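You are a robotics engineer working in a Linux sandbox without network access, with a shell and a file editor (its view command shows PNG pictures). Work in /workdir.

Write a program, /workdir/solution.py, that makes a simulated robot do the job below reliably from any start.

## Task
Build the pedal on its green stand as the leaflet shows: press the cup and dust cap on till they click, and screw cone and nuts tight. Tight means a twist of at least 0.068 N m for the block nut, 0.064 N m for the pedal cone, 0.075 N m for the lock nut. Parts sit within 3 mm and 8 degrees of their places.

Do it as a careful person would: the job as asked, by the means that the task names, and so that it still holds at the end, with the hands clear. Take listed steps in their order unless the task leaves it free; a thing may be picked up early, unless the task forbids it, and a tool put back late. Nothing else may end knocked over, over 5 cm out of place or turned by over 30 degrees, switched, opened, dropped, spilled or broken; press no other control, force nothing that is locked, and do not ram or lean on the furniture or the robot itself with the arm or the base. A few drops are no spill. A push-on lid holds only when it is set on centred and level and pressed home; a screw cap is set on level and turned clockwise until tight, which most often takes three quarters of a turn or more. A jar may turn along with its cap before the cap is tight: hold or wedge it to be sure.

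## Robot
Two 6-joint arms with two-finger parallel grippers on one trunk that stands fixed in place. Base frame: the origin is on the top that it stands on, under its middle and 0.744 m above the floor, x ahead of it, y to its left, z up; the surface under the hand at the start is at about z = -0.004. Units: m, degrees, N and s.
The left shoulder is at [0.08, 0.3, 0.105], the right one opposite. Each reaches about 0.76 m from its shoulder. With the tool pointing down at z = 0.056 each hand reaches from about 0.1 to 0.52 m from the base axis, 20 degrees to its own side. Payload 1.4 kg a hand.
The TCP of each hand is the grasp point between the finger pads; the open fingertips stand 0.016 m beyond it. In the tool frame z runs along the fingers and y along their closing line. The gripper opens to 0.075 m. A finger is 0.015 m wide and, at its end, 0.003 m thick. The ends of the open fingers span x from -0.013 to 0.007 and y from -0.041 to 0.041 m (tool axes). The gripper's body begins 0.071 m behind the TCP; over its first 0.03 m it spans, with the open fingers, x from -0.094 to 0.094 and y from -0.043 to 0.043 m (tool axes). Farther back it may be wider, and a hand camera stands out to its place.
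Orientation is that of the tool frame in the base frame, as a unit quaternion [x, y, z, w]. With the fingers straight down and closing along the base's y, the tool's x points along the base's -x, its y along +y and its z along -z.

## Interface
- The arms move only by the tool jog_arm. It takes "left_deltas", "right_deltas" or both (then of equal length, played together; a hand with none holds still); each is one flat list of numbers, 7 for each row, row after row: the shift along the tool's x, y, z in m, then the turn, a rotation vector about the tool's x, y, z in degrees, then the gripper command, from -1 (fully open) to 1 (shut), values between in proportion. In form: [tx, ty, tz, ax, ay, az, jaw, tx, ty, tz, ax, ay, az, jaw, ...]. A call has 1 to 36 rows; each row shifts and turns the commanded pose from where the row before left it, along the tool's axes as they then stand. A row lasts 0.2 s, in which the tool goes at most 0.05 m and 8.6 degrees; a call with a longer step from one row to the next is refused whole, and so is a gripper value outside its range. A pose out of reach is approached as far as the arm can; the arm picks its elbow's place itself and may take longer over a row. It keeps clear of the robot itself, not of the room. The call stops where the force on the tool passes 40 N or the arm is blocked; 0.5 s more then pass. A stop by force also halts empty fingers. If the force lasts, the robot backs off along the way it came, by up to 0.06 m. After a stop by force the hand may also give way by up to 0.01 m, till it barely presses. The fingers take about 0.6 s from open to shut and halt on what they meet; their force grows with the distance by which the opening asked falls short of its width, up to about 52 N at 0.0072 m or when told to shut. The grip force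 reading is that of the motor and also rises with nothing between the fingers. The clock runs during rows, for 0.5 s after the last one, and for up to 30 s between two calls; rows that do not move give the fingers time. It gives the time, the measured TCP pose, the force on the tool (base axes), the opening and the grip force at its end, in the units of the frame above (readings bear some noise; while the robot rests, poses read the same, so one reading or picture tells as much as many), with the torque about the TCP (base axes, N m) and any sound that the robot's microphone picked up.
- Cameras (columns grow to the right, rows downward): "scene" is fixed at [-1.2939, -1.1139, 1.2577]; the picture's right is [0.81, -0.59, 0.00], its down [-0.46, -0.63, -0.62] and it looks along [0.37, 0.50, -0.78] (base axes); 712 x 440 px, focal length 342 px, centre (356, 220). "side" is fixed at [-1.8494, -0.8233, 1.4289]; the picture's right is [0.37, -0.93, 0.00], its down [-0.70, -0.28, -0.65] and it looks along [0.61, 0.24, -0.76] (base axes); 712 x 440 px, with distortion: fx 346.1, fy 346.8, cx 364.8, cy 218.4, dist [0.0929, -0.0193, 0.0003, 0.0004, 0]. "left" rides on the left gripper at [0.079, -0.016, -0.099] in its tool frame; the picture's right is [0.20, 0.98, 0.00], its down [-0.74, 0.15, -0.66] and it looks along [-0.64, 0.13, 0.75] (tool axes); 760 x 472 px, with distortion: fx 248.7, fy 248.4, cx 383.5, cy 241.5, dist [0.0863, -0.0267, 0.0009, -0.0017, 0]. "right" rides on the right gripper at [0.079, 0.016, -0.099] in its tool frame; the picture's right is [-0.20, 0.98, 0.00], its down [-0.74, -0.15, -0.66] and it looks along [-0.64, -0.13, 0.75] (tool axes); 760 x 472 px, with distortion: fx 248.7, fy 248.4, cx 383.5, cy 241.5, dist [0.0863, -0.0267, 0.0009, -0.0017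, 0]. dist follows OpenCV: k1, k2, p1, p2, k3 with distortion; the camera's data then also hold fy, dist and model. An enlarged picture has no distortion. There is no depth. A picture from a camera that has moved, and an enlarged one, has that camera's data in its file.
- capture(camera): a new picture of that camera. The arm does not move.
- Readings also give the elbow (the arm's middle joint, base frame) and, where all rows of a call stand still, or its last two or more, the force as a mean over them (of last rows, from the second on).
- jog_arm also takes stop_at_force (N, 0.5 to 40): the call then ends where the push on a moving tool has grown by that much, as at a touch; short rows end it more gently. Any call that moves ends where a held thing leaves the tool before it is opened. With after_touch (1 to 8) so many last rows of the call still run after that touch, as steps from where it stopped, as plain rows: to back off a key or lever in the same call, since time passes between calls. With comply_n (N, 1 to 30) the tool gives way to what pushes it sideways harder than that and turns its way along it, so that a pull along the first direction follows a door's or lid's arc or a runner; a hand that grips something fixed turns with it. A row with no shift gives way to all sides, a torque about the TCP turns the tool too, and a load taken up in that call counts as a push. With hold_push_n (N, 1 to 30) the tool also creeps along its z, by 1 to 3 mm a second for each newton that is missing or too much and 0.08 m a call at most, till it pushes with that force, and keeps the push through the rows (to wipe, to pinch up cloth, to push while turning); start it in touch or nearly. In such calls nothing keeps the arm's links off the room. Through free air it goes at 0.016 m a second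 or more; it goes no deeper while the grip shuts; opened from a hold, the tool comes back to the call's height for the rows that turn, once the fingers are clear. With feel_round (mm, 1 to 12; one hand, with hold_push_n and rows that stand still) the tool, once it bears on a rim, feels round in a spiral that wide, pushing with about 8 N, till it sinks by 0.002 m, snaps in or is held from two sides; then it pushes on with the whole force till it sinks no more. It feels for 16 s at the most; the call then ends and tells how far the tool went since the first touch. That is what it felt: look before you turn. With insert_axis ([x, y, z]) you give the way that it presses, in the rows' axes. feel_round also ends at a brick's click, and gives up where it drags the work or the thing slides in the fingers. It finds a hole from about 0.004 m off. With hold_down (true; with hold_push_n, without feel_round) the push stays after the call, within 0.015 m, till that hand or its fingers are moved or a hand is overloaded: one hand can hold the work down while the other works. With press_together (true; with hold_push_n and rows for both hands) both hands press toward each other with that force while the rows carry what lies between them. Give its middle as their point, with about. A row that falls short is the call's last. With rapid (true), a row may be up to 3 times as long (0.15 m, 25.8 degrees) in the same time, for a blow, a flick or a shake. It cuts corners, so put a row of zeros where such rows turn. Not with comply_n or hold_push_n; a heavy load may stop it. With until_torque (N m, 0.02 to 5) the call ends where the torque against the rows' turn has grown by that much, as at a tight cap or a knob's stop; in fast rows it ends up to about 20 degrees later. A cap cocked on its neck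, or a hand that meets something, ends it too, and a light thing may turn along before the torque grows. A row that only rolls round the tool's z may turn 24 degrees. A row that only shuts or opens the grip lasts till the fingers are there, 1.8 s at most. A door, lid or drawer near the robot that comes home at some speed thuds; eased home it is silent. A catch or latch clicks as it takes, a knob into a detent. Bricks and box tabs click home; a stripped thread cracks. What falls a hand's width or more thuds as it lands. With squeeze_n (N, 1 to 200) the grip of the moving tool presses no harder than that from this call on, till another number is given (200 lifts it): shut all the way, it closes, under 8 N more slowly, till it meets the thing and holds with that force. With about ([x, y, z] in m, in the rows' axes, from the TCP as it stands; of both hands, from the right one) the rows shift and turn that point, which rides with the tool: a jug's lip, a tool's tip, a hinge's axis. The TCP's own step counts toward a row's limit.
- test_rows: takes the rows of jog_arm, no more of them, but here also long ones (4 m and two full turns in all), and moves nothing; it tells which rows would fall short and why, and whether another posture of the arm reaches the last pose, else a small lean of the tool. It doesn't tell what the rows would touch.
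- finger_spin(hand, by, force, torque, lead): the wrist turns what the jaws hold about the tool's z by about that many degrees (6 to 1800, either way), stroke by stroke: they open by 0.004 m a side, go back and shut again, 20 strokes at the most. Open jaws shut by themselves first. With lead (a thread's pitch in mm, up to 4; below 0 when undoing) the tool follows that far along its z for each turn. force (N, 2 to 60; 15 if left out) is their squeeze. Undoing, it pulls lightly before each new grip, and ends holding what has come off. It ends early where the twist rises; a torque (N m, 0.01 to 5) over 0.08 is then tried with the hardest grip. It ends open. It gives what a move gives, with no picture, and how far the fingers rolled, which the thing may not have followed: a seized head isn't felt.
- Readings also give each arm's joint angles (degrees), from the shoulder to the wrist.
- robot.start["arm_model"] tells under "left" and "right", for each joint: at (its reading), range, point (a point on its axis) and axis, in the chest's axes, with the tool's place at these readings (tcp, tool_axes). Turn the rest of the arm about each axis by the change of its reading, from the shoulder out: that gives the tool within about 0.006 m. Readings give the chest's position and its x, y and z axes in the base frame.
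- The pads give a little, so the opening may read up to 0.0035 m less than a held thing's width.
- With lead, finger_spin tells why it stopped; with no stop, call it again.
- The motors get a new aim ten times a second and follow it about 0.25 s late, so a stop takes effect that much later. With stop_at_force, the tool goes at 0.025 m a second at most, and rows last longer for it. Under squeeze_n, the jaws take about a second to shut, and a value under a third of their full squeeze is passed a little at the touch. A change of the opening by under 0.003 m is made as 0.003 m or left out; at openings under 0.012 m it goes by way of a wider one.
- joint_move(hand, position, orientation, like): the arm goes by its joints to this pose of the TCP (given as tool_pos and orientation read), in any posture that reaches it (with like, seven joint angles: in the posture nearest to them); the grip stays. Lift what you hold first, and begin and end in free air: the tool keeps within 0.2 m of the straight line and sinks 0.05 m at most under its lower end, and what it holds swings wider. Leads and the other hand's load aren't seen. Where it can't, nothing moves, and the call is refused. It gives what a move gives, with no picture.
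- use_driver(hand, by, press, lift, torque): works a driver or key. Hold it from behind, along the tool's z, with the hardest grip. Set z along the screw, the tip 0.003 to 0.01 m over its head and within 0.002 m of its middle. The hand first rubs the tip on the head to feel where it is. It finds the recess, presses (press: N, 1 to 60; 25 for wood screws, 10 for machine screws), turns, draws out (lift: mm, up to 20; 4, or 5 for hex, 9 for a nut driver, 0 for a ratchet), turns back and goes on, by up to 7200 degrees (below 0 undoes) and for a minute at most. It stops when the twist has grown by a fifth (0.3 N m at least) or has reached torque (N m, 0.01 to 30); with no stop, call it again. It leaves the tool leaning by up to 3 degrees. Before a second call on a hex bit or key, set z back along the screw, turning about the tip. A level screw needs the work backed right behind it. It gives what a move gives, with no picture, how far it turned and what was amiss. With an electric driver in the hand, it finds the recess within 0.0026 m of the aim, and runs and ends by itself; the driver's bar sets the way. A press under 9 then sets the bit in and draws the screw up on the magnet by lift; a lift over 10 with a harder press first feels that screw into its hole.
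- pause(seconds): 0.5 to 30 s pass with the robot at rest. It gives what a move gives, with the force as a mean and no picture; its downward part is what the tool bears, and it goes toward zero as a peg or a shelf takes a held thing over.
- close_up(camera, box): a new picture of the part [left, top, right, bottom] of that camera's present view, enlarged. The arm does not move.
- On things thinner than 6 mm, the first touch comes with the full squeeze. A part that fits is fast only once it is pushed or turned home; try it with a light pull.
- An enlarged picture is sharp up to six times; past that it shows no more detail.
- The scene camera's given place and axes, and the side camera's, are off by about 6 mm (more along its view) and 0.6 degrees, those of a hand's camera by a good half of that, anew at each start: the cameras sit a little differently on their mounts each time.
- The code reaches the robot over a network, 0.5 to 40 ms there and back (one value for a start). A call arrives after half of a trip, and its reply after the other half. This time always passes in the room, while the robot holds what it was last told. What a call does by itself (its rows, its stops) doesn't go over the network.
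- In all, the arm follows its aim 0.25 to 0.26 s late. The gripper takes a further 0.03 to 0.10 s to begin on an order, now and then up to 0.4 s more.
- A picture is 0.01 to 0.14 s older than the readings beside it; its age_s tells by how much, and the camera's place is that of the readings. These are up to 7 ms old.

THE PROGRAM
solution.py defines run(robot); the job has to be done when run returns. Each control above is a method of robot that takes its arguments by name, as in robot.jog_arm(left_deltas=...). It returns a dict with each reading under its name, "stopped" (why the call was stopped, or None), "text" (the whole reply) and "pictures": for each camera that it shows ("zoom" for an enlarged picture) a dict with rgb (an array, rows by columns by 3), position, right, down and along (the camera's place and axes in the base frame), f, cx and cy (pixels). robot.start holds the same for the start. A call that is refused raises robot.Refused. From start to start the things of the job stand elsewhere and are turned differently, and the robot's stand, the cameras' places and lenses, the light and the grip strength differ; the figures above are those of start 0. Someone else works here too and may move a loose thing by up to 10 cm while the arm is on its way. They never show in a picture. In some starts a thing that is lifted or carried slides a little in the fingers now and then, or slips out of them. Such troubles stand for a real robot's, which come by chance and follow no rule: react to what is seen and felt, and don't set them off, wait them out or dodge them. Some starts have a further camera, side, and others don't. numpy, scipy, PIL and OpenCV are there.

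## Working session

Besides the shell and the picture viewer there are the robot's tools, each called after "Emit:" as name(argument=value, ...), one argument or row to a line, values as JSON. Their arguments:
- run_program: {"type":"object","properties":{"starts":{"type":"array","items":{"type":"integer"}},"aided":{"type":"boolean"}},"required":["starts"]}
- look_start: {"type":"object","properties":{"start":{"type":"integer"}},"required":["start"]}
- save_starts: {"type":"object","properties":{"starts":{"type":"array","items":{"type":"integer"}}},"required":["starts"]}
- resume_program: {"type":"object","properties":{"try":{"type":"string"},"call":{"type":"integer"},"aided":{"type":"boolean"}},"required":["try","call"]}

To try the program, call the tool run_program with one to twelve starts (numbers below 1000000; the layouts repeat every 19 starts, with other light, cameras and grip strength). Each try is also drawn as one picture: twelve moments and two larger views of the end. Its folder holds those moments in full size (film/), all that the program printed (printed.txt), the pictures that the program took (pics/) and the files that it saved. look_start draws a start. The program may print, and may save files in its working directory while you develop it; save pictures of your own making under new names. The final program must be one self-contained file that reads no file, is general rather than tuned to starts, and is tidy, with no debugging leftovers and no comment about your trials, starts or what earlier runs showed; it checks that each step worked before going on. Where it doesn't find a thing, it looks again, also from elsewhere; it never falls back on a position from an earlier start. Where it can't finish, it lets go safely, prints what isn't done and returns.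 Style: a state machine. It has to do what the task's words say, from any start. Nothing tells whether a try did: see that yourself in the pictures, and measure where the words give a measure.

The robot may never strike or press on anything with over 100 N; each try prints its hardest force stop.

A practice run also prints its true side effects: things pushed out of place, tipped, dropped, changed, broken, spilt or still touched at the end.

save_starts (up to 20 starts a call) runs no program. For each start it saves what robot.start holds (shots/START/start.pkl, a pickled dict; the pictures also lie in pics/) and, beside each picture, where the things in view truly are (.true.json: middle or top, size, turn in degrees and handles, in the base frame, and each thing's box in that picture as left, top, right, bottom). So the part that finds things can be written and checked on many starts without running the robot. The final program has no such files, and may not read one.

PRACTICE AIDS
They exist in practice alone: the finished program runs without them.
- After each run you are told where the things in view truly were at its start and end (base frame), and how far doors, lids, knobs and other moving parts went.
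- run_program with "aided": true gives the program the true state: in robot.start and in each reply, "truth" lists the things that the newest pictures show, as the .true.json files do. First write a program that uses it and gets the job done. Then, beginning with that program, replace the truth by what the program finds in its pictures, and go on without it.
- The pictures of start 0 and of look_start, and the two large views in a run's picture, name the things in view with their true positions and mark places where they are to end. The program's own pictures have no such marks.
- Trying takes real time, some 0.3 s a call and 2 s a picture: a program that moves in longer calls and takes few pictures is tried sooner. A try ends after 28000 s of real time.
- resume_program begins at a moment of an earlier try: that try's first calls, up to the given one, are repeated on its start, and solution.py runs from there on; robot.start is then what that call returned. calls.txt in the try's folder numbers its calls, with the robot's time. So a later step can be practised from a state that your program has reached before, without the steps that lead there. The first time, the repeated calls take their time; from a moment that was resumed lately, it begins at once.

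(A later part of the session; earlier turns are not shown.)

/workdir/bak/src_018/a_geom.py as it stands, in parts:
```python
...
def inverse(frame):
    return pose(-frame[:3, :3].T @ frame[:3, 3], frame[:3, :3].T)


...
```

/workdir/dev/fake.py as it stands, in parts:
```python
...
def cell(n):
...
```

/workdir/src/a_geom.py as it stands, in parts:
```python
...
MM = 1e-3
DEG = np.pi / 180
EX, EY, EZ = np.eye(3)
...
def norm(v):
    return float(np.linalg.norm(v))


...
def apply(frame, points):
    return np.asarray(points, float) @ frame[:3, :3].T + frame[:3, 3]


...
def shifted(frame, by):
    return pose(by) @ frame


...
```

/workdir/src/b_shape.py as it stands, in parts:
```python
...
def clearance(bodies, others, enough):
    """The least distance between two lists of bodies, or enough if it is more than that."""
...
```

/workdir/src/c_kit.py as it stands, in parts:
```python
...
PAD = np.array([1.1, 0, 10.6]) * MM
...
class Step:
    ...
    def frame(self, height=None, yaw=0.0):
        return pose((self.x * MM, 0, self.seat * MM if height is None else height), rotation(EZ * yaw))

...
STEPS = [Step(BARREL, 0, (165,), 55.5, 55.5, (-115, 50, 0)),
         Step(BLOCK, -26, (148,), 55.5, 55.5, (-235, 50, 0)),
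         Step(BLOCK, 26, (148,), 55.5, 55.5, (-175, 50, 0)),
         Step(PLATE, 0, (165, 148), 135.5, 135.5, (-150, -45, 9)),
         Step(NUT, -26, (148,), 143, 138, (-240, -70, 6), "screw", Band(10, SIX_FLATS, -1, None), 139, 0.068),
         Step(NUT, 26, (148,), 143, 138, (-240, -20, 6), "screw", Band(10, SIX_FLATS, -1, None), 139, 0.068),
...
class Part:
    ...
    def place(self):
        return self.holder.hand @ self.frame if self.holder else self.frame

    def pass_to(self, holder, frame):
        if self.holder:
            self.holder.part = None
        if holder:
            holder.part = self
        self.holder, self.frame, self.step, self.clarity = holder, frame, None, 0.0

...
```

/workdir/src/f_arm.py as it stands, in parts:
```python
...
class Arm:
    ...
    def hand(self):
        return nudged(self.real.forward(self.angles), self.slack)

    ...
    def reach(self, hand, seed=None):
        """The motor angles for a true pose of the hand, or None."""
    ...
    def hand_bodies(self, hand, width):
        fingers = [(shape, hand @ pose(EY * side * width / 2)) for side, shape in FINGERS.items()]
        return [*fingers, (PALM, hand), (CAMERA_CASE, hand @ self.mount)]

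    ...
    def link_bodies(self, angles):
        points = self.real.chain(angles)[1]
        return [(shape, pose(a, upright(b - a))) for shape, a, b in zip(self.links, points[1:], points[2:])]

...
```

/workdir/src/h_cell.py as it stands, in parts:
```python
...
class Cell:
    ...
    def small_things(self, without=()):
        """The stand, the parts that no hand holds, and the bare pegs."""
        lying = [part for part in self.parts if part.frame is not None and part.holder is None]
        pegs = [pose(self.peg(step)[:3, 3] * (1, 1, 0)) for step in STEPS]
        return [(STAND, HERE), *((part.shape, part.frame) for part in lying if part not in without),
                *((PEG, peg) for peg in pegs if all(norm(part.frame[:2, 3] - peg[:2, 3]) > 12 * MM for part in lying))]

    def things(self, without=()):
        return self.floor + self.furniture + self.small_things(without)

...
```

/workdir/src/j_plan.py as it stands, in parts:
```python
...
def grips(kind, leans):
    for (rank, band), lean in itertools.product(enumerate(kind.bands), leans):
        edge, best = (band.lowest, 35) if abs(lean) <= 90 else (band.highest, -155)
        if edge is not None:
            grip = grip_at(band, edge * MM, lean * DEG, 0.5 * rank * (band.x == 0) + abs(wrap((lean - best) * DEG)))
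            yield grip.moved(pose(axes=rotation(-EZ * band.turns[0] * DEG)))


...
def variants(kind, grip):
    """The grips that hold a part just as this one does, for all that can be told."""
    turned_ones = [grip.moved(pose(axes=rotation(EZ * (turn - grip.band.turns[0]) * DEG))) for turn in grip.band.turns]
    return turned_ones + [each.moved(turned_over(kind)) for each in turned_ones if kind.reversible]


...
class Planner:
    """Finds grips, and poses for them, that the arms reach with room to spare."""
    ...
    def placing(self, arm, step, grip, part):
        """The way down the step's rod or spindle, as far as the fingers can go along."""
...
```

```bash
cd /workdir/dev; export OMP_NUM_THREADS=1 OPENBLAS_NUM_THREADS=1; (timeout 560 python3 plans.py 2 4 5 7 > /tmp/p1.txt 2>&1 &  timeout 560 python3 plans.py 10 16 19 > /tmp/p2.txt 2>&1; wait); cat /tmp/p1.txt /tmp/p2.txt; cat > top.py <<'E'
from fake import *
ims=[]
for n in map(int,sys.argv[1:]):
    c=cell(n); im=np.full((560,640,3),255,np.uint8)
    def px(p): p=np.atleast_2d(p); return np.c_[320+p[:,0]*500,230-p[:,1]*500].astype(np.int32)
    for s,f in c.things()[1:]: cv2.polylines(im,[cv2.convexHull(px(apply(f,s.corners)))],True,(0,0,0),1)
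    for a in c.arms:
        cv2.circle(im,tuple(px(a.foot)[0]),20,(0,0,255),2); cv2.putText(im,a.side[0],tuple(px(a.foot)[0]),0,.5,(0,0,255))
    cv2.putText(im,str(n),(5,20),0,.7,(255,0,0),2); ims.append(im)
    print(n,[(p.kind.name,[round(norm((p.frame[:3,3]-a.foot)[:2])/MM) for a in c.arms],round(p.frame[2,2],1)) for p in c.parts[:6]])
cv2.imwrite('../pics/m.png',np.hstack(ims))
E
python3 top.py 8 14
```

```text
2 barrel l35(0.2) | block r50(0.6) | block l35(2.8) | plate l8(1.0) H>r-138(0.9) | nut l35(0.1) T:l21/150 | nut l35(0.1) T:l21/150 | cup r42(0.2) P:l12 | cage l35(0.6) | cone l35(0.1) T:l14/130 | washer l35(0.2) | nut l35(0.1) T:l21/130 | cap r42(1.1) P:l20
4 barrel l42(0.5) | block l50(1.1) | block l42(0.4) | plate l27(1.2) | nut l35(0.3) T:l28/130 | nut l35(0.4) T:l14/135 | cup l35(0.1) P:l20 | cage l35(0.6) | cone l35(0.0) T:l21/140 | washer l35(0.3) | nut l35(0.1) T:l21/130 | cap l35(0.2) P:l20
5 barrel l35(0.2) | block l50(3.3) | block l60(3.6) | plate l8(1.1) H>r-138(0.9) | nut l35(0.1) T:l21/135 | nut l35(0.2) T:l21/135 | cup r42(0.2) P:l20 | cage l35(0.6) | cone l35(0.1) T:l21/120 | washer l35(0.2) | nut l35(0.1) T:l28/130 | cap l35(0.0) P:l20
7 barrel l35(0.2) | block r60(0.5) | block l35(3.0) | plate l8(1.1) H>r-130(1.4) | nut l35(0.1) T:l21/140 | nut l35(0.2) T:l21/140 | cup r35(0.1) P:l20 | cage l35(0.6) | cone l35(0.1) T:l21/130 | washer l35(0.2) | nut l35(0.1) T:l21/120 | cap l35(0.0) P:l20
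10 barrel l35(0.2) | block l35(2.7) | block l35(2.9) | plate l8(1.1) H>r-138(0.9) | nut l35(0.1) T:l21/140 | nut l35(0.2) T:l21/140 | cup r42(0.4) P:l20 | cage l35(0.6) | cone l35(0.1) T:l21/130 | washer l35(0.2) | nut l35(0.1) T:l21/120 | cap l35(0.0) P:l20
16 barrel l35(0.4) | block r60(0.7) | block l50(0.7) | plate l35(1.2) | nut l35(0.1) T:l28/120 | nut l35(0.2) T:l21/105 | cup r35(0.2) P:r28 | cage r35(0.6) | cone r35(0.1) T:l28/120 | washer l35(0.3) | nut r35(0.1) T:l36/120 | cap r35(0.3) P:l28
19 barrel l35(0.2) | block l35(2.9) | block l60(3.4) | plate l8(1.1) H>r-145(0.9) | nut l35(0.1) T:l21/140 | nut l35(0.1) T:l21/140 | cup r42(0.8) P:l20 | cage r35(0.6) | cone l35(0.0) T:l21/130 | washer l35(0.2) | nut l35(0.1) T:l21/120 | cap r80(1.9) P:l20
8 [('barrel', [590, 633], np.float64(1.0)), ('tread block', [621, 714], np.float64(1.0)), ('tread block', [687, 835], np.float64(0.0)), ('end plate', [568, 704], np.float64(1.0)), ('block nut', [639, 796], np.float64(1.0)), ('block nut', [660, 775], np.float64(1.0))]
14 [('barrel', [446, 612], np.float64(1.0)), ('tread block', [256, 499], np.float64(1.0)), ('tread block', [572, 717], np.float64(0.0)), ('end plate', [394, 669], np.float64(1.0)), ('block nut', [447, 762], np.float64(1.0)), ('block nut', [477, 749], np.float64(1.0))]
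```

View /workdir/pics/m.png

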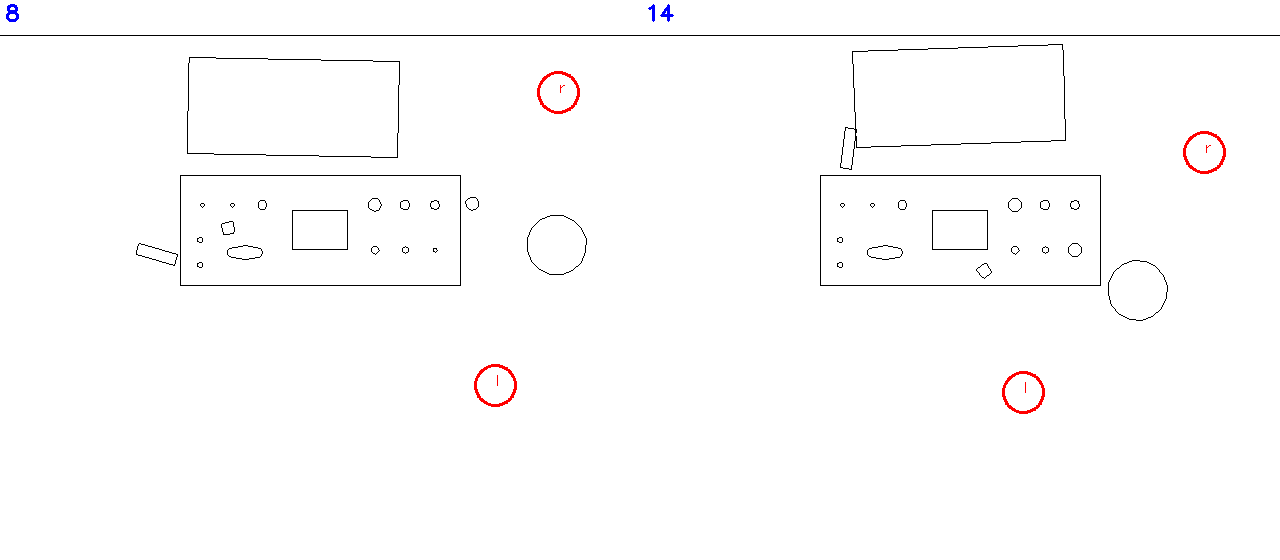

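```bash
cd /workdir/dev; cat > why.py <<'E'
from fake import *
n,i=int(sys.argv[1]),int(sys.argv[2]); c=cell(n); P=Planner(c); p=c.parts[i]
for q,s in list(zip(c.parts,STEPS))[:i]: q.pass_to(None,s.frame()); q.step=s
for a in c.arms:
  for g in grips(p.kind,P.LEANS+P.ODD_LEANS):
    for v in variants(p.kind,g):
        h=v.hand(p.frame)
        if abs(h[2,1])<.2 and h[2,2]<-np.cos(62*DEG):
            q=a.reach(h)
            if q is None: continue
            b,l=a.hand_bodies(h,g.width+8*MM),a.link_bodies(q); sm=c.small_things([p])
            print(a.side,'tilt %.0f'%np.degrees(np.arccos(-h[2,2])),'pad',apply(inverse(v.frame),PAD)/MM,(q/DEG).round(),'up',a.reach(shifted(h,.035*EZ),q) is not None,[round(clearance(x,y,.05)/MM,1) for x,y in((b[:2],c.floor),(b[2:],c.floor+sm),(b[:2],sm),(b+l,c.furniture))])
E
python3 why.py 14 2; echo; python3 why.py 8 3; echo;  python3 why.py 8 5
```

```text
left tilt 55 pad [-0.   -0.   17.48] [  6.  48.  73.  18.  49. -38.] up True [np.float64(4.0), np.float64(-17.2), np.float64(27.6), np.float64(20.8)]
left tilt 40 pad [-0.   -0.   17.39] [ 10.  58.  48.  46.  60. -43.] up True [np.float64(3.9), np.float64(-0.2), np.float64(44.7), np.float64(19.7)]
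left tilt 60 pad [-0.    0.   17.62] [  5.  47.  79.   9.  45. -35.] up True [np.float64(4.1), np.float64(-23.9), np.float64(21.3), np.float64(21.0)]
left tilt 45 pad [ 0.    0.   17.36] [  9.  53.  58.  36.  57. -41.] up True [np.float64(3.9), np.float64(-5.9), np.float64(39.1), np.float64(19.2)]
left tilt 55 pad [0.   0.   4.48] [  5.  47.  76.  18.  48. -39.] up True [np.float64(2.3), np.float64(-17.2), np.float64(21.0), np.float64(31.5)]
left tilt 40 pad [0.   0.   4.39] [  9.  55.  53.  44.  60. -44.] up True [np.float64(3.9), np.float64(-2.1), np.float64(37.3), np.float64(32.0)]
left tilt 60 pad [-0.    0.    4.62] [  4.  46.  82.   9.  44. -36.] up True [np.float64(1.2), np.float64(-23.9), np.float64(17.0), np.float64(32.0)]
left tilt 45 pad [0.   0.   4.36] [  8.  51.  62.  35.  56. -43.] up True [np.float64(3.9), np.float64(-12.2), np.float64(32.0), np.float64(32.0)]

left tilt 35 pad [21.    0.    2.52] [ 21.  45.  68.  37. 108.  28.] up True [np.float64(4.0), np.float64(-7.7), np.float64(39.0), 50.0]
left tilt 27 pad [21.    0.    2.26] [ 19.  54.  50.  53. 104.  28.] up True [np.float64(4.0), np.float64(-4.7), np.float64(48.3), 50.0]
left tilt 42 pad [21.    0.    2.63] [ 22.  40.  80.  24. 112.  27.] up True [np.float64(4.0), np.float64(-7.0), np.float64(31.4), 50.0]
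left tilt 50 pad [21.    0.    2.61] [ 23.  36.  91.   9. 116.  25.] up True [np.float64(4.0), np.float64(-8.6), np.float64(24.5), 50.0]
left tilt 60 pad [21.    0.    2.38] [ 25.  34. 102. -11. 122.  21.] up True [np.float64(4.0), np.float64(-19.1), np.float64(21.5), 50.0]
left tilt 60 pad [-21.    -0.     2.38] [ 22.  40.  92.  -7. 119.  19.] up True [np.float64(4.0), np.float64(-19.1), np.float64(49.3), 50.0]
left tilt 45 pad [-21.    -0.     2.64] [ 20.  47.  70.  23. 112.  24.] up True [np.float64(4.0), np.float64(-8.5), np.float64(50.0), 50.0]
left tilt 30 pad [-21.    -0.     2.38] [ 17.  67.  26.  61. 104.  26.] up False [np.float64(4.0), np.float64(-9.5), np.float64(50.0), 50.0]
left tilt 35 pad [-21.    -0.     2.52] [ 18.  56.  48.  45. 107.  25.] up True [np.float64(4.0), np.float64(-8.1), np.float64(50.0), 50.0]
left tilt 42 pad [-21.    -0.     2.63] [ 19.  49.  64.  29. 110.  24.] up True [np.float64(4.0), np.float64(-8.1), np.float64(50.0), 50.0]
left tilt 50 pad [-21.    -0.     2.61] [ 21.  44.  78.  13. 114.  22.] up True [np.float64(4.0), np.float64(-9.0), np.float64(50.0), 50.0]
left tilt 60 pad [-21.    -0.     2.38] [ 22.  40.  92.  -7. 119.  19.] up True [np.float64(4.0), np.float64(-19.1), np.float64(49.3), 50.0]
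left tilt 60 pad [21.   -0.    2.38] [ 25.  34. 102. -11. 122.  21.] up True [np.float64(4.0), np.float64(-19.1), np.float64(21.5), 50.0]
left tilt 45 pad [21.   -0.    2.64] [ 22.  38.  84.  18. 114.  26.] up True [np.float64(4.0), np.float64(-7.5), np.float64(28.9), 50.0]
left tilt 30 pad [21.   -0.    2.38] [ 20.  50.  57.  46. 105.  28.] up True [np.float64(4.0), np.float64(-5.5), np.float64(44.7), 50.0]
right tilt 60 pad [21.    0.    2.38] [ 46.  66.  43.  15. 119.  19.] up True [np.float64(4.0), np.float64(-19.1), np.float64(21.5), np.float64(50.0)]
right tilt 60 pad [21.   -0.    2.38] [ 46.  66.  43.  15. 119.  19.] up True [np.float64(4.0), np.float64(-19.1), np.float64(21.5), np.float64(50.0)]

left tilt 50 pad [-0.    0.    6.61] [13. 59. 51. 20. 87. -3.] up True [np.float64(5.0), np.float64(-1.9), np.float64(18.4), 50.0]
left tilt 60 pad [-0.    0.    6.38] [13. 52. 72. -3. 86. -2.] up True [np.float64(5.0), np.float64(-18.1), np.float64(18.7), 50.0]
left tilt 60 pad [-0.   -0.    6.28] [13. 52. 72. -3. 86. -2.] up True [np.float64(4.9), np.float64(-18.2), np.float64(18.7), 50.0]
left tilt 45 pad [ 0.   -0.    6.54] [14. 67. 33. 36. 87. -3.] up False [np.float64(4.9), np.float64(10.2), np.float64(20.5), 50.0]
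left tilt 50 pad [0.   0.   8.61] [13. 59. 51. 20. 87. -3.] up True [np.float64(7.0), np.float64(0.1), np.float64(19.8), 50.0]
left tilt 60 pad [-0.    0.    8.38] [13. 52. 71. -3. 86. -2.] up True [np.float64(7.0), np.float64(-16.1), np.float64(18.8), 50.0]
left tilt 60 pad [ 0.   -0.    8.28] [13. 52. 71. -3. 86. -2.] up True [np.float64(6.9), np.float64(-16.2), np.float64(18.8), 50.0]
left tilt 45 pad [ 0.   -0.    8.54] [14. 67. 32. 36. 87. -3.] up False [np.float64(6.9), np.float64(12.2), np.float64(21.9), 50.0]
```

```bash
cd /workdir/dev; python3 - <<'E'
from fake import *
def lean(g): return round(np.degrees(np.arctan2(-g.frame[0,2],-g.frame[2,2])))
for n in (0,10):
  c=cell(n); P=Planner(c); print([a.foot for a in c.arms])
  for i in (1,2,3):
    for q,s in list(zip(c.parts,STEPS))[:i]: q.pass_to(None,s.frame()); q.step=s
    p=c.parts[i]
    for a in c.arms:
        for g in grips(p.kind,P.LEANS):
            d=P.placing(a,STEPS[i],g,p)
            if d and g.band is p.kind.bands[0] and lean(g) in (18,35,50,60,70,90): print(n,i,a.side,lean(g),'cost %.1f'%d.cost,'yaw',round(d.yaw/DEG),'z',d.place[2,3].round(4),(d.above/DEG).round())
E
```

```text
[array([ 0.05, -0.36,  0.06]), array([0.51, 0.04, 0.06])]
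0 1 right 50 cost 0.3 yaw 180 z 0.0555 [54. 26. 55. 48. 94.  3.]
0 1 right 60 cost 0.5 yaw 180 z 0.0555 [54. 16. 78. 27. 95.  3.]
0 1 right 70 cost 0.6 yaw 180 z 0.0555 [55.  9. 94.  7. 95.  2.]
0 1 right 90 cost 2.6 yaw 180 z 0.0655 [ 55.   6. 118. -33.  96.   0.]
0 2 right 35 cost 0.7 yaw 180 z 0.0555 [54. 36. 31. 79. 93.  4.]
0 2 right 50 cost 0.3 yaw 180 z 0.0555 [55. 13. 74. 43. 94.  4.]
0 2 right 60 cost 0.4 yaw 180 z 0.0555 [55.  4. 92. 25. 95.  3.]
0 2 right 70 cost 0.6 yaw 180 z 0.0555 [ 55.  -2. 106.   6.  96.   2.]
0 2 right 90 cost 2.6 yaw 180 z 0.0655 [ 56.  -6. 129. -33.  97.   0.]
0 3 right 35 cost 0.5 yaw 180 z 0.1425 [54. 28. 54. 63. 93.  4.]
0 3 right 50 cost 0.7 yaw 180 z 0.1425 [55. 12. 85. 33. 94.  4.]
0 3 right 60 cost 0.9 yaw 180 z 0.1425 [ 55.   4. 101.  15.  95.   3.]
0 3 right 70 cost 1.1 yaw 180 z 0.1425 [ 55.  -0. 114.  -4.  96.   2.]
0 3 right 90 cost 1.5 yaw 180 z 0.1425 [ 56.  -0. 135. -44.  97.   0.]
[array([-0.02, -0.35,  0.06]), array([ 0.49, -0.03,  0.06])]
10 1 right 50 cost 0.3 yaw 180 z 0.0555 [53. 20. 65. 45. 87. -2.]
10 1 right 60 cost 0.5 yaw 180 z 0.0555 [53. 11. 85. 25. 87. -2.]
10 1 right 70 cost 0.6 yaw 180 z 0.0555 [ 53.   4. 100.   5.  86.  -1.]
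10 1 right 90 cost 2.6 yaw 180 z 0.0655 [ 53.   1. 123. -35.  86.  -0.]
10 2 right 50 cost 0.3 yaw 180 z 0.0555 [53.  7. 81. 41. 87. -3.]
10 2 right 60 cost 0.4 yaw 180 z 0.0555 [53. -1. 97. 24. 86. -2.]
10 2 right 70 cost 0.6 yaw 180 z 0.0555 [ 52.  -7. 111.   6.  86.  -2.]
10 2 right 90 cost 2.6 yaw 180 z 0.0655 [ 52. -10. 134. -34.  85.  -0.]
10 3 right 50 cost 0.7 yaw 180 z 0.1425 [53.  7. 92. 31. 87. -3.]
10 3 right 60 cost 0.9 yaw 180 z 0.1425 [ 53.  -0. 106.  14.  86.  -2.]
10 3 right 70 cost 1.1 yaw 180 z 0.1425 [ 52.  -5. 119.  -4.  86.  -2.]
10 3 right 90 cost 1.5 yaw 180 z 0.1425 [ 52.  -4. 140. -45.  85.  -0.]
```

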